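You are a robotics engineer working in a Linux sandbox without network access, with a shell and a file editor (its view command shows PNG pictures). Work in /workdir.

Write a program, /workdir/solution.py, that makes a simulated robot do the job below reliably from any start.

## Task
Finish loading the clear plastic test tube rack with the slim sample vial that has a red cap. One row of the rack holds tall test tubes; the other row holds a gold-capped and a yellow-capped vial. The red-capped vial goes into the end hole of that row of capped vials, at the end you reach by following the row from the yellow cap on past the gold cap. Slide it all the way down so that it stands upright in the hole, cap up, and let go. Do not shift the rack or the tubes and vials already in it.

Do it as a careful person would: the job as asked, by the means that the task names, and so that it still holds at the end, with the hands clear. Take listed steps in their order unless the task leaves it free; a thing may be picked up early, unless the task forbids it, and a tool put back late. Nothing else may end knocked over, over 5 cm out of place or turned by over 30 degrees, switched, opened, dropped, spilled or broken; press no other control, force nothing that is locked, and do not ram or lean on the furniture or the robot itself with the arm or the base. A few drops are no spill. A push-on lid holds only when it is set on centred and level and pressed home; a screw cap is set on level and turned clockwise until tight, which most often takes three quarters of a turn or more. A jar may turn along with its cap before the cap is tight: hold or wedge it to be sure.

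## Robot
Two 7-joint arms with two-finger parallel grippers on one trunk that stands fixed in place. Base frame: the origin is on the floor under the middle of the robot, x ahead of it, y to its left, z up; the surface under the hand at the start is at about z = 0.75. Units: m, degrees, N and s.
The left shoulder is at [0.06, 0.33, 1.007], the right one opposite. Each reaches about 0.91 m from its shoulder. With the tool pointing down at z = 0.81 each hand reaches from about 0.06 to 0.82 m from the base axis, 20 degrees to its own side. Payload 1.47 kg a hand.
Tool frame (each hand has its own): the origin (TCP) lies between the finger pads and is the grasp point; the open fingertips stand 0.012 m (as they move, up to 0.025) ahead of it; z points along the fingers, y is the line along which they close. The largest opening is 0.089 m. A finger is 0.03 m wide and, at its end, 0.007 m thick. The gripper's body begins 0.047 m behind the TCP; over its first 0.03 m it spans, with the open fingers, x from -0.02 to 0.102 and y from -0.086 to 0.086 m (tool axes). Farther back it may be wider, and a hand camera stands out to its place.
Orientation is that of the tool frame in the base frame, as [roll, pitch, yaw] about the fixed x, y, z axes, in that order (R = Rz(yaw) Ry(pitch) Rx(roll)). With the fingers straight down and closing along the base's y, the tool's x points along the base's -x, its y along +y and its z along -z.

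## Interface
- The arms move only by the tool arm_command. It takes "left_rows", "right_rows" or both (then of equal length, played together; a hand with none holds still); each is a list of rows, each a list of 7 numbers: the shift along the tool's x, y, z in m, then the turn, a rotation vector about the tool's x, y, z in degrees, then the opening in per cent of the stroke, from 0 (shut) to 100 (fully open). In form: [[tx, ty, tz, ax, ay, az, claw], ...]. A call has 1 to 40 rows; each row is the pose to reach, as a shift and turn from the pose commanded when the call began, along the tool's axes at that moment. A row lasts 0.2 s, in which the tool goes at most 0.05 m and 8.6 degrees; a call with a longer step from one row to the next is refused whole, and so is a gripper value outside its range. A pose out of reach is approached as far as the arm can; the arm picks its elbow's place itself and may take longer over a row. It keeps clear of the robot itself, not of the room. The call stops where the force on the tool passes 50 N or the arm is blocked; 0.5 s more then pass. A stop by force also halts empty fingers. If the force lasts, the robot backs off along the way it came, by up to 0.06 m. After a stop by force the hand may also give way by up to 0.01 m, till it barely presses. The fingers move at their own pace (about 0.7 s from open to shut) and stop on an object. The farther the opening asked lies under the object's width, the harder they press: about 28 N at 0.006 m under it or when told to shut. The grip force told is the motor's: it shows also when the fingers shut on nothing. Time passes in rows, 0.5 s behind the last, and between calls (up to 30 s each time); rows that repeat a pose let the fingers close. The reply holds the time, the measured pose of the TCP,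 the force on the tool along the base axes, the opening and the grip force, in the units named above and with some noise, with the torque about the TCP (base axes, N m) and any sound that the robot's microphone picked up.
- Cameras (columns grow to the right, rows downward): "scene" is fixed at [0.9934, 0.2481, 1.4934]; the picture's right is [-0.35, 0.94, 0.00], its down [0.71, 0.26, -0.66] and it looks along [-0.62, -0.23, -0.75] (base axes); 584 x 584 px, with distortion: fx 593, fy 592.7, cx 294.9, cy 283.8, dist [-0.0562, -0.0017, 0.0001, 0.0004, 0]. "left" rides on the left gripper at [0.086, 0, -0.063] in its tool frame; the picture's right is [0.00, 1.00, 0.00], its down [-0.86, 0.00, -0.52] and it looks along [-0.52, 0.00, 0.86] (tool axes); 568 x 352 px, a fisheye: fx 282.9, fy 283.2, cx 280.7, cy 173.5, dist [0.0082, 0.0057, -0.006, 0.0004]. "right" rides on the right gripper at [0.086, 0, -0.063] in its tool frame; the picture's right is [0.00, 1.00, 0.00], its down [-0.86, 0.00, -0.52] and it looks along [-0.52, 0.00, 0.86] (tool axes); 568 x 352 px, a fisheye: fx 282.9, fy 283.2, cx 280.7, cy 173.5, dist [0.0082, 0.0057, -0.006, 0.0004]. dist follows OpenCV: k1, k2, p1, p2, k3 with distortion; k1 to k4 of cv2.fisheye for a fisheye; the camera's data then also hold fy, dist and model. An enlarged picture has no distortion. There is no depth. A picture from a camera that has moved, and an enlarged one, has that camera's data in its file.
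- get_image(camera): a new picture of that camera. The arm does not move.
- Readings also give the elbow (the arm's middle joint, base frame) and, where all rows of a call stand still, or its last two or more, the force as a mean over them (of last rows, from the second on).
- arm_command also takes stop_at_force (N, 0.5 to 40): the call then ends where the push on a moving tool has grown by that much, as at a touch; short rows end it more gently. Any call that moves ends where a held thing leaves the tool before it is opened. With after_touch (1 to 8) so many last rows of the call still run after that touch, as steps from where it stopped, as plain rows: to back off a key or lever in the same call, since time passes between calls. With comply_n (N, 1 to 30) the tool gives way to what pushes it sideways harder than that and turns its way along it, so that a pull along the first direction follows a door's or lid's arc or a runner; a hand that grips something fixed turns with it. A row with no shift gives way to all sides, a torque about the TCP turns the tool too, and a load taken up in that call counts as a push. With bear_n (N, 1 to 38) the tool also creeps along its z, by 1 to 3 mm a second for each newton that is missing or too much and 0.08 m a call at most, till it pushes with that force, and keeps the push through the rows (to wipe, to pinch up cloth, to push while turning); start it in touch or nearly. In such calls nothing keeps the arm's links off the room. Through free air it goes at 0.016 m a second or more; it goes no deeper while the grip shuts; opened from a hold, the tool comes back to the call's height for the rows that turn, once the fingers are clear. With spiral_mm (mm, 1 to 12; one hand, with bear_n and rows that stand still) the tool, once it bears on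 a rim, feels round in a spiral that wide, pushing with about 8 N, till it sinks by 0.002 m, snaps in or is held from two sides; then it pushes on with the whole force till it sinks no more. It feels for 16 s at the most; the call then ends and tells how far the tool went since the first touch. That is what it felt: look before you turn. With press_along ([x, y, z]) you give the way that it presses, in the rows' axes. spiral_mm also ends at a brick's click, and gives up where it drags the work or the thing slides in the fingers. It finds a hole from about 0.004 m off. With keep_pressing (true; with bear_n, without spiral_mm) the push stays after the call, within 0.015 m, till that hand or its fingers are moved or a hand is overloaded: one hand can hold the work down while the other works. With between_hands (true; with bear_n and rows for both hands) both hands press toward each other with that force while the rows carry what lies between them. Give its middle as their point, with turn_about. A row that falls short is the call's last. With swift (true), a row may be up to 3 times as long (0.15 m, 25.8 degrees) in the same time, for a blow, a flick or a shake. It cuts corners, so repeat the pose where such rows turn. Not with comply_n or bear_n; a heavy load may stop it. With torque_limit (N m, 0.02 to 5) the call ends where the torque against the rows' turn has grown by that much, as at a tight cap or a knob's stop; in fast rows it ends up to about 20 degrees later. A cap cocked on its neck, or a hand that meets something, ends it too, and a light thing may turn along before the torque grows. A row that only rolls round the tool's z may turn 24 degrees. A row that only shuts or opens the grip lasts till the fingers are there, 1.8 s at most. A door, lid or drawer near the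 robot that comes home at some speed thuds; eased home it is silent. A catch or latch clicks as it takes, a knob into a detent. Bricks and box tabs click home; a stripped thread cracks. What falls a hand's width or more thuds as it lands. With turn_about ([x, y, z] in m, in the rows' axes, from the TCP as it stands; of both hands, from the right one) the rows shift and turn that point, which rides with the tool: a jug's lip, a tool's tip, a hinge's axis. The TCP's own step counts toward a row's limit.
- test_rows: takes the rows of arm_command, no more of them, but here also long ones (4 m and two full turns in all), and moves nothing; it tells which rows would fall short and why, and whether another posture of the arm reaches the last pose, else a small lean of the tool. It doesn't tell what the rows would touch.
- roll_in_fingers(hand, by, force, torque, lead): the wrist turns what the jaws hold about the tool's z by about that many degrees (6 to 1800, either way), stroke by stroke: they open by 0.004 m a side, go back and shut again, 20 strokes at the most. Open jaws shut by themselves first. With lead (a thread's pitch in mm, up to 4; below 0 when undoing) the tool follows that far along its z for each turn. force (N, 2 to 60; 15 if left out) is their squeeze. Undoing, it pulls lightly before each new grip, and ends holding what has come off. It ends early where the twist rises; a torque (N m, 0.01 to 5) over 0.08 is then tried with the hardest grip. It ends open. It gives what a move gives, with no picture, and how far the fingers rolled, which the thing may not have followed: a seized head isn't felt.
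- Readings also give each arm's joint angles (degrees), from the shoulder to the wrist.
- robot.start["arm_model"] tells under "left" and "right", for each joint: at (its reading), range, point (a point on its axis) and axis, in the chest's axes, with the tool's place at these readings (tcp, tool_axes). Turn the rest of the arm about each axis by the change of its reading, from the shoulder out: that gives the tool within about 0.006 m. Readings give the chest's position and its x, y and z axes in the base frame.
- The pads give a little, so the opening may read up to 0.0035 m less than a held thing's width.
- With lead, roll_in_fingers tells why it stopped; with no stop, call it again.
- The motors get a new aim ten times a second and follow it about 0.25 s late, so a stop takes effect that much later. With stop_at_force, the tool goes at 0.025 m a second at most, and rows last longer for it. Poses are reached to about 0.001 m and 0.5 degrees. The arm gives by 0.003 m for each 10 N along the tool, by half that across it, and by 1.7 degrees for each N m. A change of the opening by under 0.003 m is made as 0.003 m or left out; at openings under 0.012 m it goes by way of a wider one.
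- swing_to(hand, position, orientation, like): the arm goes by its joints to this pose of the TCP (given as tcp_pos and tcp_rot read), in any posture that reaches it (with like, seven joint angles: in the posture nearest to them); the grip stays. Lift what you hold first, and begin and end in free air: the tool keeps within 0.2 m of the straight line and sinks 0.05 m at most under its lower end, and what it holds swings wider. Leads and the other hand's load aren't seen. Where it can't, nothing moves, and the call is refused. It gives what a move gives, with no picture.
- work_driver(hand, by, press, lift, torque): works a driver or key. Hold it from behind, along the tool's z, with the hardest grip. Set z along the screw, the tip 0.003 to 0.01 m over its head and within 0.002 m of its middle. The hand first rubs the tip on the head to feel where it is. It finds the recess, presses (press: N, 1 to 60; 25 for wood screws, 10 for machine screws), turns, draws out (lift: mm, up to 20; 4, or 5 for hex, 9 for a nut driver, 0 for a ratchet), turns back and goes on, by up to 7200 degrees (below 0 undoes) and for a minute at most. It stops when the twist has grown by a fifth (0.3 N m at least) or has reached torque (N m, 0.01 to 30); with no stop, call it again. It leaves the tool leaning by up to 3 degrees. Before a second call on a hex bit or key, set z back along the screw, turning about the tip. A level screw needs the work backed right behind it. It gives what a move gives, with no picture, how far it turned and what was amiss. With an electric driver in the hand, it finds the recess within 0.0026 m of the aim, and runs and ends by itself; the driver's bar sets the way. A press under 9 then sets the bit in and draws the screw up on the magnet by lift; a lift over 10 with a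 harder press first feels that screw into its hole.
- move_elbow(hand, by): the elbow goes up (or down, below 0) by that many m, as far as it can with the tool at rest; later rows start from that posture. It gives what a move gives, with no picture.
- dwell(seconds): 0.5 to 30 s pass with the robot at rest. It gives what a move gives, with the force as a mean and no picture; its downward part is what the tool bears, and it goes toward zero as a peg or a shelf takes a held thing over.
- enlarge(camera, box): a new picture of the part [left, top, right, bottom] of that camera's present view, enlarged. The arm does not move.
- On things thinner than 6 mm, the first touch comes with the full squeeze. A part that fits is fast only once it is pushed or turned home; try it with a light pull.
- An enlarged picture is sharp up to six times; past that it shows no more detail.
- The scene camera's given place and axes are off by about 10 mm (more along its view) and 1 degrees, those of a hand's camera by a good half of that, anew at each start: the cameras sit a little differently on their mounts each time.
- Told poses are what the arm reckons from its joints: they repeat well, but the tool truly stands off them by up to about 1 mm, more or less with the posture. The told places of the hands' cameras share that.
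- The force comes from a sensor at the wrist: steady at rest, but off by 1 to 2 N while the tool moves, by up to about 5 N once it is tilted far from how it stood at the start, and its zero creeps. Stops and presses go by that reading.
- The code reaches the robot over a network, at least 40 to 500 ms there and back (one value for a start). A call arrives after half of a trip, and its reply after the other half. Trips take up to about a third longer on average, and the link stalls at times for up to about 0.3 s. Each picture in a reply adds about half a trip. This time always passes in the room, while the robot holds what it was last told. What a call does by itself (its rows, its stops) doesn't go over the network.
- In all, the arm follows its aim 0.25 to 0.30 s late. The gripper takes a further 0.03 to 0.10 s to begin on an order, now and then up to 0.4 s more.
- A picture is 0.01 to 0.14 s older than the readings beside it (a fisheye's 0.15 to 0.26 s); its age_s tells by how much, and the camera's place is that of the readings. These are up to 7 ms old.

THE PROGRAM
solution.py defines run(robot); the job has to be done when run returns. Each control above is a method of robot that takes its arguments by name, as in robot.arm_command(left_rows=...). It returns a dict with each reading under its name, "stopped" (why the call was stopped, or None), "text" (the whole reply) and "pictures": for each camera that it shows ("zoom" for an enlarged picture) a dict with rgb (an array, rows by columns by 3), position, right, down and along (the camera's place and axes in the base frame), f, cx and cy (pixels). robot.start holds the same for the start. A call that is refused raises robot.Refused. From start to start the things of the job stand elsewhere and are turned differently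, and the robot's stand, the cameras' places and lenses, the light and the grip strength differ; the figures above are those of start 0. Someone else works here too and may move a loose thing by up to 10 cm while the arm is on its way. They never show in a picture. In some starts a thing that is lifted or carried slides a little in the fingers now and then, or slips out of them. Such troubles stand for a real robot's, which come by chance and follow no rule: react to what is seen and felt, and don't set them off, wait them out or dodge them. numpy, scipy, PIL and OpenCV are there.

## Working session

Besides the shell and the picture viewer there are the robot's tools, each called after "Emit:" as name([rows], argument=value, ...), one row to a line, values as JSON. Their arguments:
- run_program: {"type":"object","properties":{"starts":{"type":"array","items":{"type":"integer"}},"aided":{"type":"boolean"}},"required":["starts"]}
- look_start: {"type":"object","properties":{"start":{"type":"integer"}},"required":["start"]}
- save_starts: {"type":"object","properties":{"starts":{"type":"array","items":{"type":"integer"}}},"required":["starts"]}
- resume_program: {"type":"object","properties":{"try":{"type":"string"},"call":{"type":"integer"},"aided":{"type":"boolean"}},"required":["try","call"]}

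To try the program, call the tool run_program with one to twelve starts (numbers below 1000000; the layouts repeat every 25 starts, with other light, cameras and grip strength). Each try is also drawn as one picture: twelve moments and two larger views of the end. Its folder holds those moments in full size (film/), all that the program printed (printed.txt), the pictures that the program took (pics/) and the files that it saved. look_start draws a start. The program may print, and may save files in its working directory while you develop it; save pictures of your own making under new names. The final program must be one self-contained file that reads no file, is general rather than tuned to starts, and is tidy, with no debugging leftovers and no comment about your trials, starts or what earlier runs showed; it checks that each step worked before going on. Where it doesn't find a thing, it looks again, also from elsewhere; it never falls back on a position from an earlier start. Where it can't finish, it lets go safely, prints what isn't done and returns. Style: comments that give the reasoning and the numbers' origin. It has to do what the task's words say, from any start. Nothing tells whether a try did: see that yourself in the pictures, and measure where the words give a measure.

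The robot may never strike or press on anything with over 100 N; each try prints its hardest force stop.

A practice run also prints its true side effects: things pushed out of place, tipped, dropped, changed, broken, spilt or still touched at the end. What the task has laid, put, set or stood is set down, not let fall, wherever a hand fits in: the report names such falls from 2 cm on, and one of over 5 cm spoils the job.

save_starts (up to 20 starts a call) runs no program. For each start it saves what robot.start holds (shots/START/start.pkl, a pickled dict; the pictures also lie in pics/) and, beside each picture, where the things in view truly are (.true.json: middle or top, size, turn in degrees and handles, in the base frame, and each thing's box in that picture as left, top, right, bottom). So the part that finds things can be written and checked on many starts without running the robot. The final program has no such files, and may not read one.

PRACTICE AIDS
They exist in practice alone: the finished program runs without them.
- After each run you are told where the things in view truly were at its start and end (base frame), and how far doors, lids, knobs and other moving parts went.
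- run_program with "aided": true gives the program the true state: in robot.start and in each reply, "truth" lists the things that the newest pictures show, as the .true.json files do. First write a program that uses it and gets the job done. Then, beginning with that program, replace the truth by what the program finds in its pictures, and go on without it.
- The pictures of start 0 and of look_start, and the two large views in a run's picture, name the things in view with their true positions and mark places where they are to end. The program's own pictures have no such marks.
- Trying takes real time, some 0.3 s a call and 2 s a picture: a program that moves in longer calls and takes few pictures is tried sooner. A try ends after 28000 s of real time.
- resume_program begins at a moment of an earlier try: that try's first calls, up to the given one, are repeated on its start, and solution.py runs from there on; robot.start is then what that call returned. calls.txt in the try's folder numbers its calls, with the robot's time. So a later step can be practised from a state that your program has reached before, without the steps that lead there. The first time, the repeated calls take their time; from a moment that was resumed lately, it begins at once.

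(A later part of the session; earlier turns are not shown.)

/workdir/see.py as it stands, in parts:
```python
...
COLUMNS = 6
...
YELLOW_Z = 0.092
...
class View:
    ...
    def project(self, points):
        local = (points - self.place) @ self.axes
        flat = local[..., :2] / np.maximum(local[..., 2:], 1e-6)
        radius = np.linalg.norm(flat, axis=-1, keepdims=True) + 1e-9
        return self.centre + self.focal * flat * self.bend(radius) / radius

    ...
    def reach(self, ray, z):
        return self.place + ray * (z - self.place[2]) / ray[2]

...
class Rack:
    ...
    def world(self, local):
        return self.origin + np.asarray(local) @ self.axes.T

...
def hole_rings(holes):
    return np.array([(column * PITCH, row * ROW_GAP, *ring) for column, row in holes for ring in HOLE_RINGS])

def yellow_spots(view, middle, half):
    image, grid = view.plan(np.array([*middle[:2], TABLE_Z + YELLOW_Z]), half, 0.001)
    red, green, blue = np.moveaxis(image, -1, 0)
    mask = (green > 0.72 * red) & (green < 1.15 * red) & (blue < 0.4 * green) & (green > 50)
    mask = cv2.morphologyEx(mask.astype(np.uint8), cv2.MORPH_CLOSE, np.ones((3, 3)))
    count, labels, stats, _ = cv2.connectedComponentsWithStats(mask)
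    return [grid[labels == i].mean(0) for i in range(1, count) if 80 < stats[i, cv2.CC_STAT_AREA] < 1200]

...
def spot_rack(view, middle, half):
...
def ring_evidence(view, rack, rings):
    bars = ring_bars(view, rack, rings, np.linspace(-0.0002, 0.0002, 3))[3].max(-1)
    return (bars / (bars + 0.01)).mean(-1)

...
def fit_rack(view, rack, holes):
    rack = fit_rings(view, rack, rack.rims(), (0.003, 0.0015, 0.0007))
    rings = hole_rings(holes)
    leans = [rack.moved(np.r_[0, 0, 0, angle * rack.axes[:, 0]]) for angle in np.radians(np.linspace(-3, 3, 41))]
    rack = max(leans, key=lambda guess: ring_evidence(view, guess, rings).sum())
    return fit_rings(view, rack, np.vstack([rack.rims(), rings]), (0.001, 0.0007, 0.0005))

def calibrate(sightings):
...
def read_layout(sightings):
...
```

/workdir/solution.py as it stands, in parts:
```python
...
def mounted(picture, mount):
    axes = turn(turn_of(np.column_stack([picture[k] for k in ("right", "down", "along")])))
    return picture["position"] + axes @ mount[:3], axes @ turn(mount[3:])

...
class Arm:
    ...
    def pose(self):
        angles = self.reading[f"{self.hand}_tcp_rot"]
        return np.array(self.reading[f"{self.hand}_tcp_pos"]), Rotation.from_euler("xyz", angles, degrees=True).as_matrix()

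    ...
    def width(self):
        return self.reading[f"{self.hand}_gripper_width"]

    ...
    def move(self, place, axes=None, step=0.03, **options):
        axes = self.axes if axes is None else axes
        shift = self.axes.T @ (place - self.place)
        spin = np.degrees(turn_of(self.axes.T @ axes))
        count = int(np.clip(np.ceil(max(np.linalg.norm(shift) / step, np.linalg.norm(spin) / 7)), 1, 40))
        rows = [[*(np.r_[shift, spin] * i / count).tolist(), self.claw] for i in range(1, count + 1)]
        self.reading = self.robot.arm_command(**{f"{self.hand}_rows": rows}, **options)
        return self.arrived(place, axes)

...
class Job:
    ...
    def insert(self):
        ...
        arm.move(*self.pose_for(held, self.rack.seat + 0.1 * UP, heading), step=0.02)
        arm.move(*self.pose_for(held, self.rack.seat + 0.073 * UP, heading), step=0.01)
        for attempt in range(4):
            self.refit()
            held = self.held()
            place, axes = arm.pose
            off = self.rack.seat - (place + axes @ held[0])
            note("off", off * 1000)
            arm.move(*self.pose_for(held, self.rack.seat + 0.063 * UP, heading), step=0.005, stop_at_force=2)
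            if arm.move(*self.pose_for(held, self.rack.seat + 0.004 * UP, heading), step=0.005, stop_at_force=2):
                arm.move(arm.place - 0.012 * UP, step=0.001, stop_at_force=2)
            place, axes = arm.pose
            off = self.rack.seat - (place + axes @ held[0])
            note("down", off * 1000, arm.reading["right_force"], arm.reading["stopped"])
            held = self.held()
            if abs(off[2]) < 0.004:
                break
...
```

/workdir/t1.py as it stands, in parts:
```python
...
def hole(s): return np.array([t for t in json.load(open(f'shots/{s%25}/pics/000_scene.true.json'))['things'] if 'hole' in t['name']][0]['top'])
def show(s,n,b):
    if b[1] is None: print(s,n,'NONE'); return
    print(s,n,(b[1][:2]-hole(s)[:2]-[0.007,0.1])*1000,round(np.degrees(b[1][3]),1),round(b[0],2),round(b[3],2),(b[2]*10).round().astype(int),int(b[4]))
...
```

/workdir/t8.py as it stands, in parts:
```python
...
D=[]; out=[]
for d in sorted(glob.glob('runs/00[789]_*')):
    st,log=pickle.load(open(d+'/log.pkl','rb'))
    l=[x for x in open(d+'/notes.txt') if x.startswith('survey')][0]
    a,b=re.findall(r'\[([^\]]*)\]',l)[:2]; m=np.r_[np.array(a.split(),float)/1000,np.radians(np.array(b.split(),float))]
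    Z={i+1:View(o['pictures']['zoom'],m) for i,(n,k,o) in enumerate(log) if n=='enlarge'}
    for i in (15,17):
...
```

View /workdir/pics/m1.png

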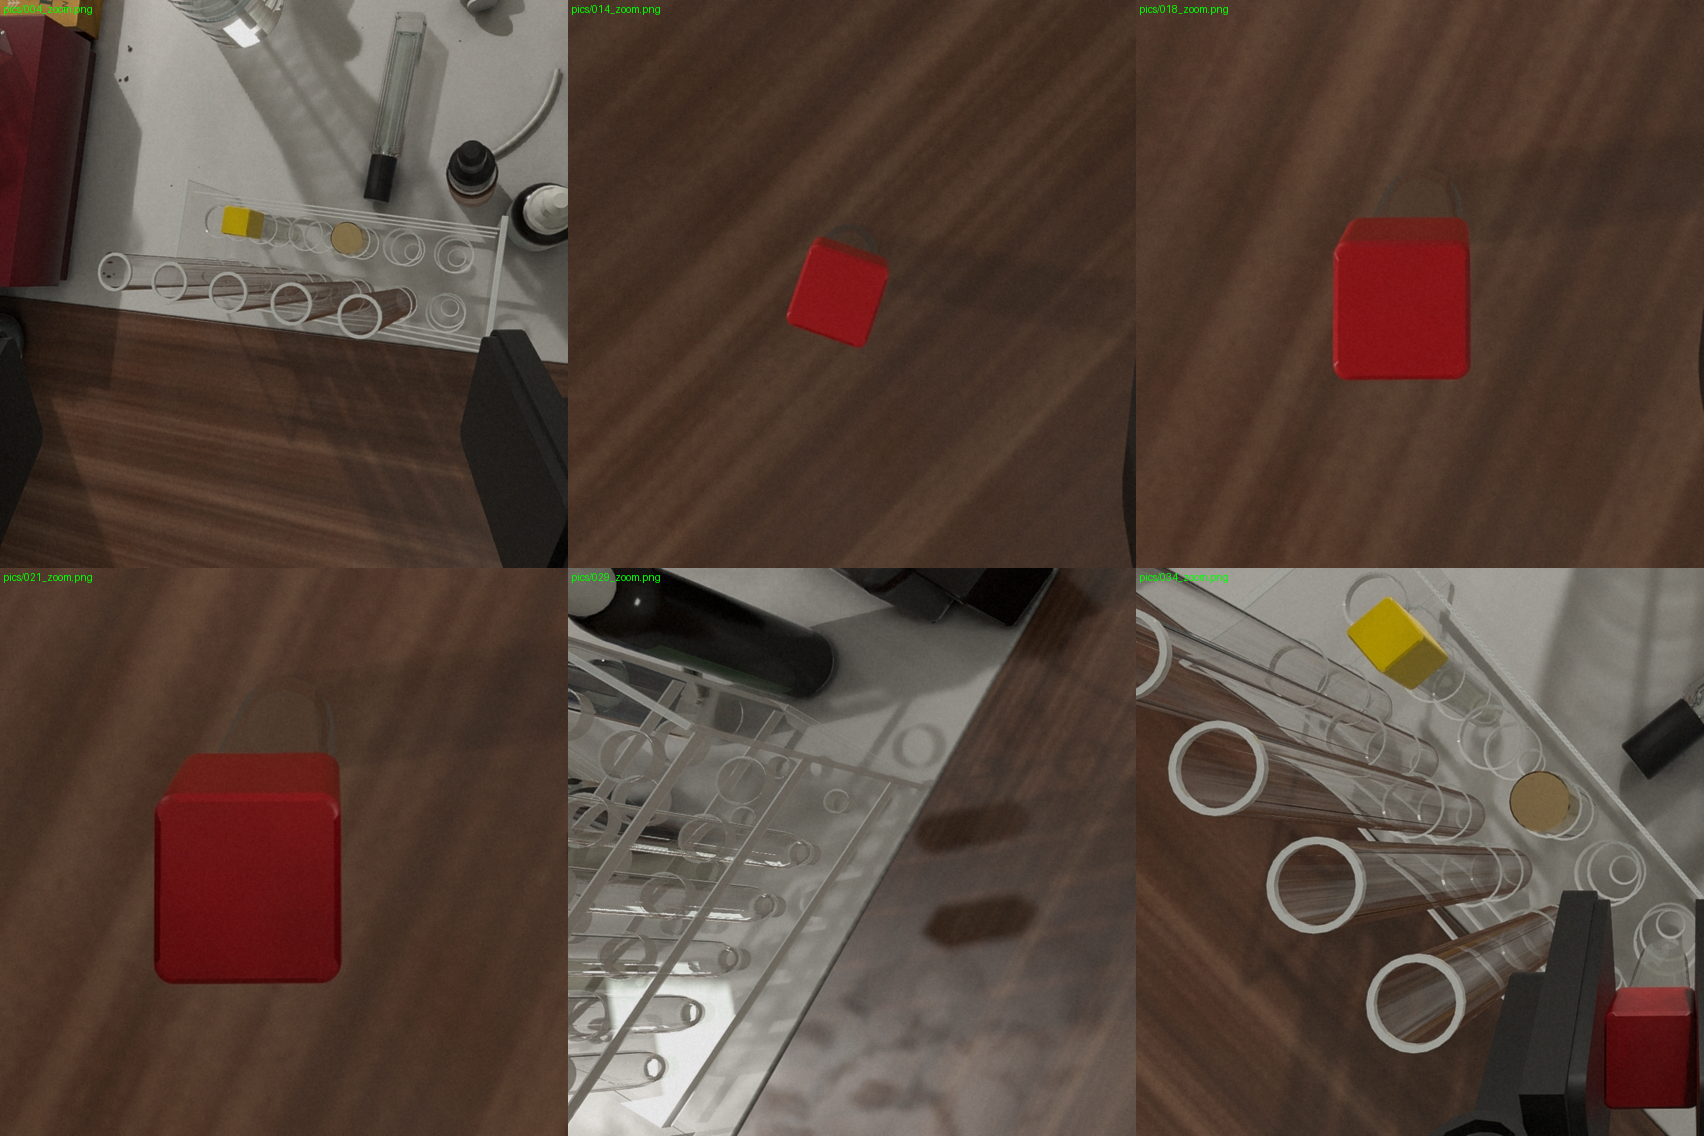

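```bash
cd /workdir && cat > u1.py <<'E'
import pickle,glob,sys
exec(open('see.py').read())
from multiprocessing import Pool
np.set_printoptions(precision=2,suppress=True,linewidth=200)
def one(d):
    st,log=pickle.load(open(d+'/log.pkl','rb'))
    Z=[o['pictures']['zoom'] for n,k,o in log if n=='enlarge']
    S=[]
    for p in Z[:3]:
        v=View(p); seen=spot_rack(v,v.reach(v.axes[:,2],0.84),0.15)
        cols=range(max(seen.tubes)+1-COLUMNS,min(seen.tubes)+COLUMNS)
        S.append((v,fit_rack(v,seen,[(c,r) for c in cols for r in (0,1) if c not in (seen.tubes if r else [0])])))
    m,rack,_=calibrate(S); rack=replace(rack,**read_layout(S))
    holes=[(c,r) for c in (-5,-4,-3,-1,2) for r in (0,1)]
    ev=np.mean([ring_evidence(v,r,hole_rings(holes)).reshape(len(holes),-1).mean(1) for v,r in S],0)
    out=[]
    for i in (10,11):
        v=View(Z[i],m); r=fit_rack(v,rack,rack.empty); y=r.world([0,0,YELLOW_Z])
        out+= [v.project(y).round(), [round(np.linalg.norm((s-y)[:2])*1000,1) for s in yellow_spots(v,y,0.025)]]
    return d[5:],ev,*out
for r in Pool(8).map(one,sorted(glob.glob('runs/00[789]_*'))): print(*r)
E
nproc; time python u1.py 2>&1 | sed 's/np.float64//g'
```

```text
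2
007_start22 [0.05 0.03 0.75 0.65 0.83 0.45 0.54 0.34 0.06 0.14] [239.  63.] [(1.7)] [294.  78.] [(1.1)]
007_start3 [0.08 0.07 0.76 0.6  0.83 0.49 0.53 0.38 0.12 0.13] [238. 103.] [(0.8)] [280. 101.] [(0.8)]
007_start9 [0.08 0.06 0.79 0.57 0.84 0.44 0.6  0.28 0.11 0.15] [240.  78.] [(1.4)] [289.  85.] [(1.2)]
008_start100 [0.08 0.07 0.7  0.64 0.76 0.41 0.5  0.31 0.1  0.17] [264. 100.] [(1.3)] [315.  88.] [(1.0)]
008_start101 [0.04 0.04 0.58 0.55 0.72 0.43 0.47 0.32 0.09 0.07] [238.  76.] [(2.5)] [286.  71.] [(1.0)]
008_start102 [0.07 0.06 0.73 0.61 0.81 0.41 0.51 0.36 0.08 0.12] [-47. 361.] [] [297.  82.] [(1.3)]
008_start104 [0.06 0.07 0.72 0.6  0.78 0.4  0.53 0.3  0.09 0.08] [251.  74.] [(1.7)] [304.  69.] [(1.1)]
008_start105 [0.06 0.05 0.72 0.58 0.81 0.45 0.61 0.3  0.08 0.13] [245.  64.] [(1.0)] [290.  89.] [(0.6)]
008_start106 [0.06 0.05 0.64 0.58 0.72 0.41 0.46 0.28 0.11 0.12] [244. 108.] [(1.4)] [283.  71.] [(1.2)]
008_start107 [0.1  0.08 0.78 0.64 0.79 0.46 0.54 0.3  0.11 0.13] [235.  40.] [(0.6)] [306.  89.] [(1.4)]
008_start108 [0.08 0.04 0.62 0.47 0.73 0.42 0.48 0.26 0.1  0.12] [248.  43.] [(1.8)] [283.  92.] [(0.9)]
008_start110 [0.08 0.06 0.74 0.65 0.79 0.44 0.52 0.35 0.07 0.17] [215.  22.] [(4.7)] [274.  75.] [(0.5)]
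008_start111 [0.09 0.06 0.71 0.65 0.78 0.43 0.49 0.34 0.12 0.16] [230.  94.] [(1.0)] [270.  54.] [(2.9)]
008_start112 [0.06 0.05 0.65 0.57 0.77 0.41 0.48 0.25 0.08 0.12] [241.  99.] [(1.8)] [278.  92.] [(0.9)]
008_start113 [0.06 0.06 0.65 0.54 0.76 0.37 0.51 0.33 0.09 0.05] [234. 103.] [(1.1)] [285.  86.] [(2.5)]
009_start1014 [0.09 0.07 0.76 0.65 0.81 0.44 0.6  0.34 0.09 0.12] [-372.  410.] [] [262.  76.] [(0.7)]
009_start2016 [0.05 0.04 0.65 0.57 0.78 0.44 0.52 0.3  0.06 0.09] [242.  92.] [(1.2)] [288.  79.] [(1.2)]
009_start3018 [0.08 0.06 0.76 0.63 0.82 0.46 0.55 0.35 0.08 0.15] [249.  51.] [(0.8)] [303.  76.] [(2.0)]
009_start4019 [0.08 0.06 0.68 0.61 0.79 0.41 0.51 0.31 0.11 0.1 ] [222.  79.] [(2.0)] [265.  62.] [(1.4)]
009_start5020 [0.05 0.03 0.72 0.56 0.79 0.47 0.52 0.31 0.07 0.14] [248.  45.] [(0.3)] [296.  89.] [(1.1)]
009_start6021 [0.11 0.08 0.7  0.57 0.77 0.41 0.5  0.31 0.09 0.12] [233.  79.] [(0.8)] [266.  78.] [(1.0)]
009_start77023 [0.04 0.04 0.7  0.59 0.75 0.41 0.46 0.29 0.06 0.06] [240.  79.] [(0.9)] [289.  62.] [(0.9)]
009_start880024 [0.04 0.03 0.71 0.7  0.8  0.45 0.55 0.33 0.05 0.09] [207.  76.] [(1.4)] [261.  61.] [(3.2)]
real	1m20.179s
user	2m18.091s
sys	0m5.622s
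```

```bash
cd /workdir && cp solution.py draft.py && cat > final.py <<'E'
"""Stand the red-capped vial in the end hole of the rack's row of capped vials.

The hole leaves the vial 2 mm on each side, while the cameras' given places are off by 6 to 10 mm. So
the right hand calibrates its own camera on the rack, and then measures the hole and the held vial with
that one camera from one pose, where most of the remaining error cancels.

  1. Find the rack, calibrate the hand camera on it, and read from the caps which hole is meant.
  2. Find the vial and take it by two flats of its square cap, which squares it up in the fingers.
  3. Carry it upright to the hole, measure both again, lower it till it touches the floor, and let go.
  4. Look whether it stands in the hole and the rack is where it was.

After a step that fails, the vial is set down on the table and the work begins again with a new look.
Units are m, degrees and N; rotation vectors are in radians. Pixel limits refer to 8-bit colours.
"""
from dataclasses import dataclass, replace
from functools import cached_property

import cv2
import numpy as np
from scipy import ndimage
from scipy.optimize import least_squares
from scipy.spatial.transform import Rotation

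# From the robot's description.
TABLE_Z = 0.75
SHOULDER = np.array([0.06, -0.33, 1.007])
STROKE = 0.0887
FINGER_HALF = 0.015  # half a finger's width
FINGER_TIP = 0.025  # how far the shut fingertips stand ahead of the TCP

# The rack's shape, measured in enlarged pictures. Heights are over the table. The clear plastic shows
# only by its bright edges, so the model is a set of rings: (height, radius, width of the bright line).
COLUMNS = 6
PITCH = 0.025
ROW_GAP = 0.029
RIM = (0.1565, 0.0071, 0.0012)  # the mouth of a tall tube
HOLE_RINGS = ((0.0653, 0.00885, 0.0009), (0.0363, 0.00885, 0.0009), (0.0062, 0.00475, 0.0009))
FLOOR = 0.007  # the lowest of the three plates has holes narrower than the vial, which stands on it
DEPTH = HOLE_RINGS[0][0] - FLOOR
YELLOW_Z = 0.092  # middle of the yellow cap
GOLD_Z = 0.080  # top of the gold cap

# The vial, measured likewise: 91 mm tall and 13 mm thick, its cap a square block with rounded edges.
CAP_HALF = np.array([0.00686, 0.00686, 0.01116])
CAP_BEVEL = 0.0016
CAP_Z = 0.0798  # from the foot to the middle of the cap

# The hand camera looks 31 degrees off the fingers: at this lean it looks down on the cap and the hole,
# and the front of the gripper's body passes 4 cm over the tall tubes while the vial is seated.
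TILT = 35
# The cap's middle in the tool frame: on the pads, near their ends, so that the body stays high.
GRASP_POINT = np.array([-0.003, 0.0, 0.015])
# The tubes end at z = 0.91. A swing may sink by 0.05 and the fingertips add 0.025.
TRAVEL_Z = 1.0
CARRY = 0.1 * np.array([0.0, 0.0, 1.0])  # the foot travels this high, 3.5 cm over the rack's top plate
# Joint angles with the elbow out and the wrist bent forward, the posture with most reach over the table.
POSTURE = [20, 30, 25, 100, -30, 35, 60]
LEFT_REST = np.array([0.36, 0.40, 1.10])  # out of the right arm's way and of the scene camera's view
# Places to look from. The hand camera sees about 0.2 m to each side, so these cover the arm's reach.
SWEEP = [np.array([x, y, TABLE_Z]) for y in (0.0, -0.25, 0.2) for x in (0.45, 0.7)]
TOUCH = 2  # the least force that stands out from the wrist sensor's error in motion
ROUNDS = 10

UP = np.array([0.0, 0.0, 1.0])


class Retry(Exception):
    """A step did not work; a new look and a new grasp may mend it."""


class GiveUp(Exception):
    """Nothing is left to try."""


# ---------------------------------------------------------------------------------------- geometry

def turn(vector):
    return Rotation.from_rotvec(vector).as_matrix()


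def turn_of(matrix):
    return Rotation.from_matrix(matrix).as_rotvec()


def unit(vectors):
    return vectors / np.linalg.norm(vectors, axis=-1, keepdims=True)


def circle(count):
    angle = np.arange(count) * 2 * np.pi / count
    return np.stack([np.cos(angle), np.sin(angle), 0 * angle], -1)


def bearing(way):
    return np.degrees(np.arctan2(way[1], way[0]))


def wrap(angle, period=360):
    return (angle + period / 2) % period - period / 2


def level(heading):
    """The axes ahead, left and up for a heading."""
    return turn(np.radians(heading) * UP)


def hand_axes(heading, tilt, roll=0):
    """Tool axes with the fingers leaning from straight down toward a heading, the camera in front."""
    leaning = Rotation.from_euler("ZYX", [heading, -tilt, 180], degrees=True)
    return leaning.as_matrix() @ level(roll)


def easy_heading(place):
    """A heading that keeps the wrist bent: near the shoulder the fingers have to point outward."""
    way = (place - SHOULDER)[:2]
    return bearing(way) - np.interp(np.linalg.norm(way), [0.35, 0.75], [100, 30])


# ---------------------------------------------------------------------------------------- pictures

def sample(image, pixels):
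    return ndimage.map_coordinates(image, [pixels[..., 1], pixels[..., 0]], order=1)


def mounted(picture, mount):
    """A camera's true place and axes; mount is its shift and turn from the given ones, in its own axes."""
    axes = turn(turn_of(np.column_stack([picture[key] for key in ("right", "down", "along")])))
    return picture["position"] + axes @ mount[:3], axes @ turn(mount[3:])


class View:
    """A picture with its camera model."""

    def __init__(self, picture, mount=(0.0,) * 6):
        self.picture = picture
        self.rgb = picture["rgb"].astype(np.float32)
        self.place, self.axes = mounted(picture, mount)
        self.focal = np.array([picture["f"], picture.get("fy", picture["f"])])
        self.centre = np.array([picture["cx"], picture["cy"]])

    def bend(self, radius):
        """The lens's radial distortion. The tangential terms are under a pixel and left out."""
        k = self.picture.get("dist")
        if k is None:
            return radius
        if self.picture.get("model") == "fisheye":
            angle = np.arctan(radius)
            return angle * np.polyval([*k[::-1], 1], angle**2)
        return radius * np.polyval([k[4], k[1], k[0], 1], np.minimum(radius**2, 2))

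    def project(self, points):
        local = (points - self.place) @ self.axes
        flat = local[..., :2] / np.maximum(local[..., 2:], 1e-6)
        radius = np.linalg.norm(flat, axis=-1, keepdims=True) + 1e-9
        return self.centre + self.focal * flat * self.bend(radius) / radius

    def rays(self, pixels):
        flat = (pixels - self.centre) / self.focal
        bent = np.linalg.norm(flat, axis=-1, keepdims=True) + 1e-9
        radii = np.tan(np.linspace(0, 1.4, 2000))
        flat = flat * np.interp(bent, self.bend(radii), radii) / bent
        return unit(np.concatenate([flat, np.ones_like(bent)], -1)) @ self.axes.T

    def reach(self, ray, z):
        """Where a ray from the camera comes to a height."""
        return self.place + ray * (z - self.place[2]) / ray[2]

    def scale(self, points):
        """Pixels per m at these points."""
        return self.focal[0] / np.maximum((points - self.place) @ self.axes[:, 2], 1e-3)

    def plan(self, middle, half, cell):
        """The picture redrawn on a level square, and the place of each cell."""
        steps = np.arange(-half, half, cell)
        grid = middle + np.stack([*np.meshgrid(steps, steps), np.zeros((len(steps),) * 2)], -1)
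        pixels = self.project(grid).astype(np.float32)
        return cv2.remap(self.rgb, pixels[..., 0], pixels[..., 1], cv2.INTER_LINEAR), grid

    def strip(self, image, middle, axes, along, aside):
        """Samples of an image on a grid in the plane of the first two axes."""
        grid = middle + along[:, None, None] * axes[:, 0] + aside[:, None] * axes[:, 1]
        return sample(image, self.project(grid))

    # The measures below are ratios of colours, so that they hold in any light. The added constants keep
    # the grain of dark parts from counting.

    @cached_property
    def whiteness(self):
        return np.log(self.rgb.min(-1) + 20)

    @cached_property
    def slopes(self):
        return [ndimage.gaussian_filter(self.whiteness, 0.8, order=order) for order in ((0, 1), (1, 0))]

    @cached_property
    def redness(self):
        """About 0.75 on the cap's lit top; wood and the dull red things stay under 0.6."""
        rgb = cv2.GaussianBlur(self.rgb, (0, 0), 0.7)
        return (rgb[..., 0] - rgb[..., 1:].max(-1)) / (rgb[..., 0] + 15)

    @cached_property
    def crimson(self):
        """Parts also the cap's shaded sides (over 0.5) from reddish wood (under 0.25)."""
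        rgb = cv2.GaussianBlur(self.rgb, (0, 0), 0.7)
        return rgb @ np.float32([1, -2, 1]) / (rgb[..., 0] + 15)


# ---------------------------------------------------------------------------------------- the rack

@dataclass
class Rack:
    """The origin is on the table under the yellow cap; x runs along the rows, y toward the tubes' row.

    A hole is (column, row), with the yellow-capped vial in (0, 0) and the tubes in row 1.
    """
    origin: np.ndarray
    axes: np.ndarray
    tubes: tuple  # columns
    empty: tuple = ()  # holes
    target: int = 0  # column

    def world(self, local):
        return self.origin + np.asarray(local) @ self.axes.T

    def moved(self, change):
        """The rack shifted, and turned about the middle of the rims, which are the best seen part."""
        pivot = self.world([np.mean(self.tubes) * PITCH, ROW_GAP, RIM[0]])
        spin = turn(change[3:])
        return replace(self, origin=pivot + change[:3] + spin @ (self.origin - pivot), axes=spin @ self.axes)

    @property
    def rims(self):
        return np.array([(column * PITCH, ROW_GAP, *RIM) for column in self.tubes])

    @property
    def possible_holes(self):
        """The holes without a tube or the yellow cap, as far as the rack can extend beyond its tubes."""
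        columns = range(max(self.tubes) + 1 - COLUMNS, min(self.tubes) + COLUMNS)
        return [(c, row) for c in columns for row in (0, 1) if c not in (self.tubes if row else [0])]

    @property
    def seat(self):
        """Where the vial's foot is to stand."""
        return self.world([self.target * PITCH, 0, FLOOR])


def hole_rings(holes):
    return np.array([(c * PITCH, row * ROW_GAP, *ring) for c, row in holes for ring in HOLE_RINGS])


def yellow_spots(view, middle, half):
    """Places of yellow patches of about a cap's size (80 to 1200 square mm, by the angle of view)."""
    image, grid = view.plan(np.r_[middle[:2], TABLE_Z + YELLOW_Z], half, 0.001)
    red, green, blue = np.moveaxis(image, -1, 0)
    mask = (green > 0.72 * red) & (green < 1.15 * red) & (blue < 0.4 * green) & (green > 50)
    mask = cv2.morphologyEx(mask.astype(np.uint8), cv2.MORPH_CLOSE, np.ones((3, 3)))
    count, labels, stats, _ = cv2.connectedComponentsWithStats(mask)
    return [grid[labels == i].mean(0) for i in range(1, count) if 80 < stats[i, cv2.CC_STAT_AREA] < 1200]


def rim_map(view, middle, cell):
    """For each cell of a level square, how much of a bright tube's rim lies round it (1 for all of it)."""
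    image, grid = view.plan(middle, COLUMNS * PITCH, cell)
    white = cv2.GaussianBlur(np.log(image.min(-1) + 20), (0, 0), 0.8)

    def shifted(layer, by):
        matrix = np.float32([[1, 0, -by[0] / cell], [0, 1, -by[1] / cell]])
        return cv2.warpAffine(layer, matrix, layer.shape[::-1], borderMode=cv2.BORDER_REPLICATE)

    score = 0
    for way in circle(24):
        # A rim is some 15 % brighter than what lies just inside and outside it. The clip keeps a single
        # glint from counting as a ring.
        sides = [np.clip((white - shifted(white, side * way)) / 0.15, -1, 1) for side in (-0.0015, 0.0015)]
        score += shifted(np.mean(sides, 0), RIM[1] * way) / 24
    return cv2.dilate(score, np.ones((3, 3))), grid[0, 0]


def spot_rack(view, middle, half):
    """The rack, roughly: a yellow cap with a row of rims beside it, in any direction. None if unseen."""
    cell = 0.0005
    along = circle(240)
    across = np.cross(UP, along)
    columns = np.arange(1 - COLUMNS, COLUMNS)
    steps = np.linspace(-0.005, 0.005, 11)  # the yellow patch's middle is not quite the cap's
    shifts = np.stack([*np.meshgrid(steps, steps), np.zeros((11, 11))], -1).reshape(-1, 3)
    tubes = shifts[:, None, None] + ROW_GAP * across[:, None] + columns[:, None] * PITCH * along[:, None]
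    # The error of the camera's height changes the scale, so several heights are tried.
    tables = TABLE_Z + (view.place[2] - TABLE_Z - RIM[0]) * np.linspace(-0.075, 0.075, 7)
    best, rack = 0.5, None  # half of each rim at the least
    for seen in yellow_spots(view, middle, half):
        for table in tables:
            origin = view.reach(seen - view.place, table + YELLOW_Z) - YELLOW_Z * UP
            score, corner = rim_map(view, origin + RIM[0] * UP, cell)
            scores = sample(score, (origin + tubes - corner) / cell)
            total = np.sort(scores)[..., 1 - COLUMNS:].mean(-1)
            i, j = np.unravel_index(total.argmax(), total.shape)
            if total[i, j] > best:
                best = total[i, j]
                found = tuple(columns[scores[i, j] > 0.6 * best])
                rack = Rack(origin + shifts[i], np.column_stack([along[j], across[j], UP]), found)
    return rack


def ring_bars(view, rack, rings, offsets):
    """How well a bright line shows at some offsets across each of 36 points of each ring.

    Returns the points in the rack's frame, their pixels, the pixels per m of offset, and the strengths.
    """
    local = rings[:, None, :3] + rings[:, None, 3:4] * circle(36)
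    pixels = view.project(rack.world(local))
    normal = unit((np.roll(pixels, -1, 1) - np.roll(pixels, 1, 1))[..., ::-1] * [1, -1] + 1e-9)
    step = normal * view.scale(rack.world(local))[..., None]

    def slope(side):
        at = pixels[:, :, None] + step[:, :, None] * (offsets + side * rings[:, 4, None, None] / 2)[..., None]
        return sum(sample(view.slopes[k], at) * normal[..., k, None] for k in (0, 1))

    # A line needs a rise and a fall, so that the edge of a shadow counts for nothing.
    return local, pixels, step, np.sqrt(np.maximum(slope(-1), 0) * np.maximum(-slope(1), 0))


def ring_evidence(view, rack, rings):
    """For each ring 0 to 1: about 0.9 for a rim, 0.7 for a hole in plain view, 0.1 for nothing."""
    bars = ring_bars(view, rack, rings, np.linspace(-0.0002, 0.0002, 3))[3].max(-1)
    return (bars / (bars + 0.01)).mean(-1)


def fit_rings(view, rack, rings, reaches):
    """Move the rack till its rings lie on the nearest bright lines, sought within narrowing reaches."""
    change = np.zeros(6)
    doubt = np.array([0.01] * 3 + [np.radians(1)] * 3)
    for reach in reaches:
        offsets = np.linspace(-reach, reach, 41)
        local, pixels, step, bars = ring_bars(view, rack.moved(change), rings, offsets)
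        peak = (bars * np.exp(-0.5 * (offsets / reach) ** 2)).argmax(-1)
        seen = (peak > 0) & (peak < len(offsets) - 1) & (bars.max(-1) > 0.008)  # above the grain
        local, step = local[seen], step[seen]
        pixels = pixels[seen] + step * offsets[peak[seen], None]
        gauge = step / (step**2).sum(-1, keepdims=True)

        def misses(x):
            off = ((view.project(rack.moved(x).world(local)) - pixels) * gauge).sum(-1)
            return np.r_[off / (reach / 5), x / doubt]

        change = least_squares(misses, change, loss="cauchy", x_scale=doubt).x
    return rack.moved(change)


def fit_rack(view, rack, holes):
    """The rack's exact pose as one picture shows it, from a guess within about 3 mm at the rims."""
    rack = fit_rings(view, rack, rack.rims, (0.003, 0.0015, 0.0007))
    # The rims lie in a line and leave the lean about it open; the fainter holes settle that.
    rings = hole_rings(holes)
    leans = [rack.moved(np.r_[0, 0, 0, a * rack.axes[:, 0]]) for a in np.radians(np.linspace(-3, 3, 41))]
    rack = max(leans, key=lambda guess: ring_evidence(view, guess, rings).sum())
    return fit_rings(view, rack, np.vstack([rack.rims, rings]), (0.001, 0.0007, 0.0005))


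def read_layout(sightings):
    """Which holes are empty and which is meant, from (view, rack) pairs. None if that is not clear."""
    rack = sightings[-1][1]
    holes = rack.possible_holes
    evidence = np.mean([ring_evidence(*sighting, hole_rings(holes)) for sighting in sightings], 0)
    empty = [hole for hole, seen in zip(holes, evidence.reshape(len(holes), -1).mean(1)) if seen > 0.4]

    def warmth(column):
        top = [column * PITCH, 0, GOLD_Z] + 0.003 * circle(12)
        colours = [[sample(view.rgb[..., k], view.project(seen.world(top))) for k in (1, 2)]
                   for view, seen in sightings]
        green, blue = np.median(colours, (0, 2))
        return 1 - blue / (green + 1)

    # Gold lacks blue, unlike the grey mat that shows through the plastic over the other holes.
    tints = {column: warmth(column) for column, row in holes if row == 0}
    gold = max(tints, key=tints.get)
    columns = [0, gold, *rack.tubes, *(column for column, _ in empty)]
    # From the yellow cap (column 0) on past the gold cap to the end, which is sure if all columns show.
    target = max(columns) if gold > 0 else min(columns)
    empty = tuple(hole for hole in empty if hole != (gold, 0))
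    clear = tints[gold] > np.median(list(tints.values())) + 0.12 and np.ptp(columns) == COLUMNS - 1
    return dict(tubes=rack.tubes, empty=empty, target=target) if clear and (target, 0) in empty else None


# ---------------------------------------------------------------------------------------- calibration

def sight_fingers(view, place, axes):
    """A point on the seam of the shut fingers and where it seems to be, both in the camera's axes."""
    cell = 0.0001
    seam = place + FINGER_HALF * axes[:, 0] + 0.004 * axes[:, 2]
    aside = np.arange(-300, 301) * cell
    profile = view.strip(view.whiteness, seam, axes[:, [2, 1]], np.linspace(-0.005, 0.005, 21), aside)
    edges = np.sqrt(abs(ndimage.gaussian_filter1d(profile, 2, order=1)))
    # The fingers' edges mirror each other about the seam, whatever the light. Each finger is 7 mm thick,
    # so pairs up to 15 mm out are compared; the seam lies within 12 mm of where the camera's data put it.
    middles, spans = np.arange(180, 421)[:, None], np.arange(10, 150)
    mirrored = (edges[:, middles - spans] * edges[:, middles + spans]).sum((0, 2))
    seen = seam + aside[middles[mirrored.argmax(), 0]] * axes[:, 1]
    return (seam - view.place) @ view.axes, (seen - view.place) @ view.axes


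def calibrate(sightings, seam, seen_seam):
    """The camera's mount for which all (view, rack) pairs show one rack, standing level on the table.

    Returns the mount, that rack and the worst miss. Each miss is divided by its expected size: the
    mount's as described, 0.5 mm and 0.1 degrees for the arm's poses, 0.2 mm for the fingers' seam.
    """
    def misses(x):
        mount, origin, axes = x[:6], x[6:9], level(x[9])
        true = (seam - mount[:3]) @ turn(mount[3:])
        parts = [mount[:3] / 0.006, mount[3:] / np.radians(0.7), [(origin[2] - TABLE_Z) / 0.001],
                 [(true[0] - true[2] * seen_seam[0] / seen_seam[2]) / 0.0002]]
        for view, seen in sightings:
            place, looks = mounted(view.picture, mount)
            back = axes @ seen.axes.T
            parts += [(origin + back @ (view.place - seen.origin) - place) / 0.0005,
                      turn_of(back @ view.axes @ looks.T) / np.radians(0.1)]
        return np.concatenate(parts)

    last = sightings[-1][1]
    fit = least_squares(misses, np.r_[np.zeros(6), last.origin, bearing(last.axes[:, 0])], x_scale="jac")
    return fit.x[:6], replace(last, origin=fit.x[6:9], axes=level(fit.x[9])), abs(fit.fun).max()


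# ---------------------------------------------------------------------------------------- the vial

@dataclass
class Cap:
    place: np.ndarray  # its middle
    yaw: float  # of a flat if the vial stands, of the long axis if it lies
    lying: bool


def red_spots(view):
    """Bright red patches of about the cap's size, reddest first, as (place if it stands, mask)."""
    count, labels, stats, middles = cv2.connectedComponentsWithStats((view.redness > 0.6).astype(np.uint8))
    found = []
    for i in range(1, count):
        ray = view.rays(middles[i])
        if ray[2] > -0.2:  # not toward the table
            continue
        place = view.reach(ray, TABLE_Z + CAP_Z)
        area = stats[i, cv2.CC_STAT_AREA] * (np.linalg.norm(place - view.place) / view.focal[0]) ** 2
        if 40e-6 < area < 900e-6:  # the top alone has 190 square mm; it may be partly hidden
            mask = labels == i
            redness = np.percentile(view.redness[mask], 70)
            if redness > 0.63 and np.percentile(view.rgb[mask][:, 0], 70) > 80:
                found.append((redness, place, mask))
    return [spot[1:] for spot in sorted(found, key=lambda spot: -spot[0])]


def outline_planes(view, mask):
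    """Outward normals of 72 planes through the camera that touch the outline of a red patch."""
    _, parts = cv2.connectedComponents((view.crimson > 0.42).astype(np.uint8))
    whole = (parts == np.bincount(parts[mask]).argmax()).astype(np.uint8)
    rays = view.rays(cv2.convexHull(cv2.findNonZero(whole))[:, 0].astype(float))
    sight = unit(rays.mean(0))
    side = unit(np.cross(view.axes[:, 1], sight))
    ways = circle(72) @ np.array([side, np.cross(sight, side), sight])
    extent = (rays @ ways.T / (rays @ sight)[:, None]).max(0)
    return unit(ways - extent[:, None] * sight)


def fit_cap(view, mask, guess):
    """The cap whose outline is this red patch; None if the patch has another shape or size."""
    normals = outline_planes(view, mask)
    signs = np.array([(x, y, z) for x in (-1, 1) for y in (-1, 1) for z in (-1, 1)])
    for lying, half, height in ((False, CAP_HALF, CAP_Z), (True, CAP_HALF[::-1], CAP_HALF[0])):
        def gaps(x):
            corners = x[:3] + signs * (half - CAP_BEVEL) @ level(x[3]).T - view.place
            return ((corners @ normals.T).max(0) + CAP_BEVEL) / 0.0001

        place = view.reach(guess - view.place, TABLE_Z + height)
        fits = [least_squares(gaps, np.r_[place, yaw], loss="soft_l1", x_scale=[0.001] * 3 + [5])
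                for yaw in range(0, 180 if lying else 90, 30)]
        fit = min(fits, key=lambda each: each.cost)
        # The outline must match within 0.25 mm, and its size must put the cap at the height it can have:
        # within 15 mm, which takes in a vial on the rack's floor.
        if np.sqrt(np.mean(fit.fun**2)) < 2.5 and abs(fit.x[2] - TABLE_Z - height) < 0.015:
            return Cap(fit.x[:3], fit.x[3], lying)
    return None


def lying_heading(view, cap):
    """The heading from the foot to the cap of a lying vial: the glass shows as lines along one side."""
    def lines(heading):
        along, aside = np.arange(-0.07, -0.015, 0.001), np.arange(-0.008, 0.008, 0.0003)
        profile = np.median(view.strip(view.whiteness, cap.place, level(heading), along, aside), 0)
        return abs(np.diff(profile)).sum()

    return max((cap.yaw, cap.yaw + 180), key=lines)


def cap_marks(view, top, axes):
    """The held cap's back, front, right and left edge, as they seem to lie in the plane of its top.

    top is the middle of that plane, axes are ahead, left and up. None if no cap shows there.
    """
    cell = 0.00005
    ahead, aside = np.arange(-0.022, 0.026, cell), np.arange(-0.011, 0.011, cell)

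    def lengthwise(image):
        return view.strip(image, top, axes, ahead, aside[abs(aside) < 0.0025]).mean(1)

    def peak(values, places, middle, reach):
        near = np.flatnonzero(abs(places - middle) < reach)
        i = near[values[near].argmax()]
        window = slice(max(i - 3, 0), i + 4)
        return np.average(places[window], weights=np.maximum(values[window] - values[i] / 2, 1e-9))

    runs, count = ndimage.label(ndimage.binary_closing(lengthwise(view.crimson) > 0.33, np.ones(25)))
    red = ahead[runs == 1 + np.bincount(runs)[1:].argmax()] if count else []
    if len(red) * cell < 0.01:
        return None
    rise, green_rise = (ndimage.gaussian_filter1d(lengthwise(view.rgb @ np.float32(mix)), 2, order=1)
                        for mix in ([1, -2, 1], [0, 1, 0]))
    # The back bevel lies in shade, where the red fades slowly; the step in green marks the edge there.
    back = peak(0.15 * rise - green_rise, ahead, red[0], 0.0009)
    front = peak(-rise, ahead, red[-1], 0.0005)
    # The pads mirror the red, so the sides are found by the dark grooves between the bevels and the pads.
    across = view.strip(view.rgb[..., 0], top, axes, back + np.arange(0.002, 0.009, cell), aside).mean(0)
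    grooves = ndimage.gaussian_filter1d(np.log(across + 10), 3, order=2)
    return np.array([back, front, *(peak(grooves, aside, side, 0.0015) for side in (-0.0063, 0.0063))])


def slide_of(marks, first, eye):
    """How far the cap's top went ahead and up in the fingers, and how far it leans ahead (radians).

    The pads allow no other motion. marks and first are cap_marks now and at the grasp, and eye is the
    camera's place ahead of and over the top. The seeming width tells the height; the front edge, being
    the cap's lower one, tells the lean.
    """
    corners = np.array([(a, u) for a in (-1, 1) for u in (-1, 1)]) * (CAP_HALF[1:] - CAP_BEVEL)
    change = np.r_[(marks - first)[:2], np.diff((marks - first)[2:])]
    if abs(change[:2]).max() < 0.00012:  # what a change of light and background does to the edges
        return np.zeros(3)

    def predict(x):
        spin = np.array([[np.cos(x[2]), np.sin(x[2])], [-np.sin(x[2]), np.cos(x[2])]])
        ahead, up = ((corners - [0, CAP_HALF[2]]) @ spin.T + x[:2]).T
        zoom = eye[1] / (eye[1] - up)
        seen = eye[0] + (ahead - eye[0]) * zoom
        width = (first[3] - first[2]) * eye[1] / (eye[1] - x[1])
        return np.array([(seen - CAP_BEVEL * zoom).min(), (seen + CAP_BEVEL * zoom).max(), width])

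    def misses(x):
        # Edges are good to about a pixel; of the slides that fit, the smallest is taken.
        off = predict(x) - predict(np.zeros(3)) - change
        return np.r_[off / [0.00005, 0.00005, 0.0001], x / [0.005, 0.005, 0.05]]

    return least_squares(misses, np.zeros(3), x_scale=[0.001, 0.001, 0.01]).x


# ---------------------------------------------------------------------------------------- the arm

class Arm:
    """One arm, moved to poses in the base frame. place and axes are the pose last commanded."""

    def __init__(self, robot, hand):
        self.robot, self.hand = robot, hand
        self.reading = robot.start
        self.place, self.axes = self.pose
        self.claw = 100.0

    @property
    def pose(self):
        axes = Rotation.from_euler("xyz", self.reading[f"{self.hand}_tcp_rot"], degrees=True).as_matrix()
        return np.array(self.reading[f"{self.hand}_tcp_pos"]), axes

    @property
    def width(self):
        return self.reading[f"{self.hand}_gripper_width"]

    @property
    def holding(self):
        """Told to shut, and stopped at about the cap's 13.7 mm; the pads may give by 3.5 mm."""
        return self.claw == 0 and 0.01 < self.width < 0.017

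    def arrived(self, place, axes):
        """Whether the last call ended at this pose, within twice the arm's stated precision."""
        now = self.pose
        there = (not self.reading["stopped"] and np.linalg.norm(now[0] - place) < 0.002
                 and np.linalg.norm(turn_of(now[1] @ axes.T)) < np.radians(1))
        self.place, self.axes = (place, axes) if there else now
        return there

    def move(self, place, axes=None, step=0.02, **options):
        """Go straight to a pose, by at most step and 7 degrees a row; tell whether it was reached."""
        axes = self.axes if axes is None else axes
        way = np.r_[self.axes.T @ (place - self.place), np.degrees(turn_of(self.axes.T @ axes))]
        count = int(np.clip(np.ceil(max(np.linalg.norm(way[:3]) / step, np.linalg.norm(way[3:]) / 7)), 1, 40))
        rows = [[*(way * i / count).tolist(), self.claw] for i in range(1, count + 1)]
        self.reading = self.robot.arm_command(**{f"{self.hand}_rows": rows}, **options)
        return self.arrived(place, axes)

    def go(self, place, axes=None, **options):
        """A move that has to arrive."""
        if not self.move(place, axes, **options):
            raise Retry(self.reading["stopped"] or "the arm fell short of its aim")

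    def swing(self, place, axes):
        """Go to a pose high over the table, arriving in the good posture if the joints find a way."""
        angles = Rotation.from_matrix(axes).as_euler("xyz", degrees=True).tolist()
        try:
            self.reading = self.robot.swing_to(
                hand=self.hand, position=place.tolist(), orientation=angles, like=POSTURE)
        except self.robot.Refused:
            return self.move(place, axes)
        return self.arrived(place, axes)

    def grip(self, width):
        self.claw = 100 * width / STROKE
        self.reading = self.robot.arm_command(**{f"{self.hand}_rows": [[0] * 6 + [self.claw]]})


# ---------------------------------------------------------------------------------------- the job

class Job:
    def __init__(self, robot):
        self.robot = robot
        self.arm = Arm(robot, "right")
        self.lens = robot.start["pictures"]["right"]
        eye = View(self.lens)
        self.eye_place = self.arm.axes.T @ (eye.place - self.arm.place)  # in the tool frame
        self.eye_axes = self.arm.axes.T @ eye.axes
        self.mount = np.zeros(6)
        self.rack = None  # None while its place is unknown
        self.layout = None
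        self.last_seen = None  # where the vial last was
        self.home = None  # where it last stood on the table
        self.grasp = None  # the cap's top and axes in the camera's frame, and its marks, when it was taken
        self.vial = None  # the held vial's foot and axis in the tool frame
        self.way = []  # the foot's places and the hand's headings since the vial left the table

    # Looking

    def look(self, camera):
        picture = self.robot.get_image(camera=camera)["pictures"][camera]
        return View(picture, self.mount) if camera == "right" else View(picture)

    def zoom(self, points, margin):
        """An enlarged picture from the hand, of some points with a margin round them."""
        place, axes = self.arm.pose
        eye = dict(zip(("right", "down", "along"), (axes @ self.eye_axes).T))
        view = View({**self.lens, **eye, "position": place + axes @ self.eye_place}, self.mount)
        pixels = view.project(np.reshape(points, (-1, 1, 3)) + margin * circle(8)).reshape(-1, 2)
        size = np.array(view.rgb.shape[1::-1])
        low, high = np.clip(pixels.min(0), 0, size), np.clip(pixels.max(0), 0, size)
        half = np.clip((high - low).max() / 2, size[0] / 12, size[1] / 2)  # six times at the most
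        middle = np.clip((low + high) / 2, half, size - half)
        box = np.r_[middle - half, middle + half].astype(int).tolist()
        return View(self.robot.enlarge(camera="right", box=box)["pictures"]["zoom"], self.mount)

    def hover(self, place):
        """Bring the empty hand over a place, with its camera looking down."""
        return self.arm.swing(np.r_[place[:2], TRAVEL_Z], hand_axes(easy_heading(place), TILT))

    def find_rack(self):
        rack = spot_rack(self.look("scene"), [0.6, 0], 0.45)
        for place in SWEEP:
            if rack is None and self.hover(place):
                rack = spot_rack(self.look("right"), place, 0.3)
        if rack is None:
            raise Retry("the rack is nowhere to be seen")
        return rack

    def sight_rack(self, rack, tilt, roll):
        """Look at the rack from above with the hand at these angles; (view, rack) as uncalibrated."""
        middle = np.r_[rack.world([np.mean(rack.tubes) * PITCH, ROW_GAP / 3, 0])[:2], TABLE_Z + 0.127]
        axes = hand_axes(bearing(middle - SHOULDER), tilt, roll)
        sight = axes @ self.eye_axes[:, 2]
        # With the camera 0.2 m over the rims the rack fills the picture and the TCP is at travel height.
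        if not self.arm.swing(middle + sight * 0.225 / sight[2] - axes @ self.eye_place, axes):
            return None
        ends = rack.world([(column * PITCH, y, z) for column in (min(rack.tubes), max(rack.tubes))
                           for y, z in ((0, 0), (0, YELLOW_Z), (ROW_GAP, RIM[0]))])
        view = View(self.zoom(ends + (TABLE_Z - rack.origin[2]) * UP, 0.04).picture)
        seen = spot_rack(view, middle, 0.15)
        return seen and (view, fit_rack(view, seen, seen.possible_holes))

    def survey(self):
        """Locate the rack and calibrate the hand camera, from the shut fingers and three views."""
        arm = self.arm
        arm.grip(0)
        fingers = sight_fingers(View(self.zoom(arm.place + FINGER_HALF * arm.axes[:, 0], 0.03).picture),
                                *arm.pose)
        arm.grip(STROKE)
        rack, sightings = self.find_rack(), []
        # The mount's error rolls with the hand and the rack doesn't, which tells the two apart.
        for tilt, roll in ((40, 30), (35, 70), (40, -5), (35, 50), (45, 10)):
            sighting = self.sight_rack(rack, tilt, roll) if len(sightings) < 3 else None
            if sighting:
                sightings.append(sighting)
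                rack = sighting[1]
        if len(sightings) < 3:
            raise Retry("the hand camera does not show the rack")
        mount, rack, miss = calibrate(sightings, *fingers)
        # The layout is read only once, while the hole that is meant is still empty.
        self.layout = self.layout or read_layout(sightings)
        if miss > 8 or not self.layout:
            raise Retry("the views of the rack do not agree, or do not show which hole is meant")
        self.mount, self.rack = mount, replace(rack, **self.layout)

    def check_rack(self):
        """Measure the rack again from where the hand is; it must still be where it was."""
        rack, yellow = self.rack, [0, 0, YELLOW_Z]
        rims = sorted(rack.rims[:, :3].tolist(), key=lambda rim: abs(rim[0] - rack.target * PITCH))
        view = self.zoom(rack.world([(rack.target * PITCH, 0, 0), yellow, *rims[:3]]), 0.015)
        seen = fit_rack(view, rack, rack.empty)
        # From pose to pose the calibration leaves up to 3 mm. The rims alone would also match a rack
        # that was moved by whole columns, so the yellow cap has to be in its place too.
        if (np.linalg.norm(seen.seat - rack.seat) > 0.006 or not yellow_spots(view, seen.world(yellow), 0.012)
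                or np.sum(ring_evidence(view, seen, seen.rims) > 0.7) < 2):
            self.rack = None
            raise Retry("the rack is not where it was")
        self.rack = seen

    def measure_cap(self, guess):
        view = self.zoom(guess, 0.02)
        return next(filter(None, (fit_cap(view, mask, place) for place, mask in red_spots(view))), None)

    def leads(self):
        """Places to look for the vial from: the likely ones first, then all over the table."""
        if self.last_seen is not None:
            yield self.last_seen
        for camera in ("right", "scene", "left"):
            yield from (place for place, _ in red_spots(self.look(camera))[:2])
        for place in SWEEP:
            yield place
            yield from (spot for spot, _ in red_spots(self.look("right"))[:1])

    def find_cap(self):
        """Find the red cap, and end with the hand over it."""
        for lead in self.leads():
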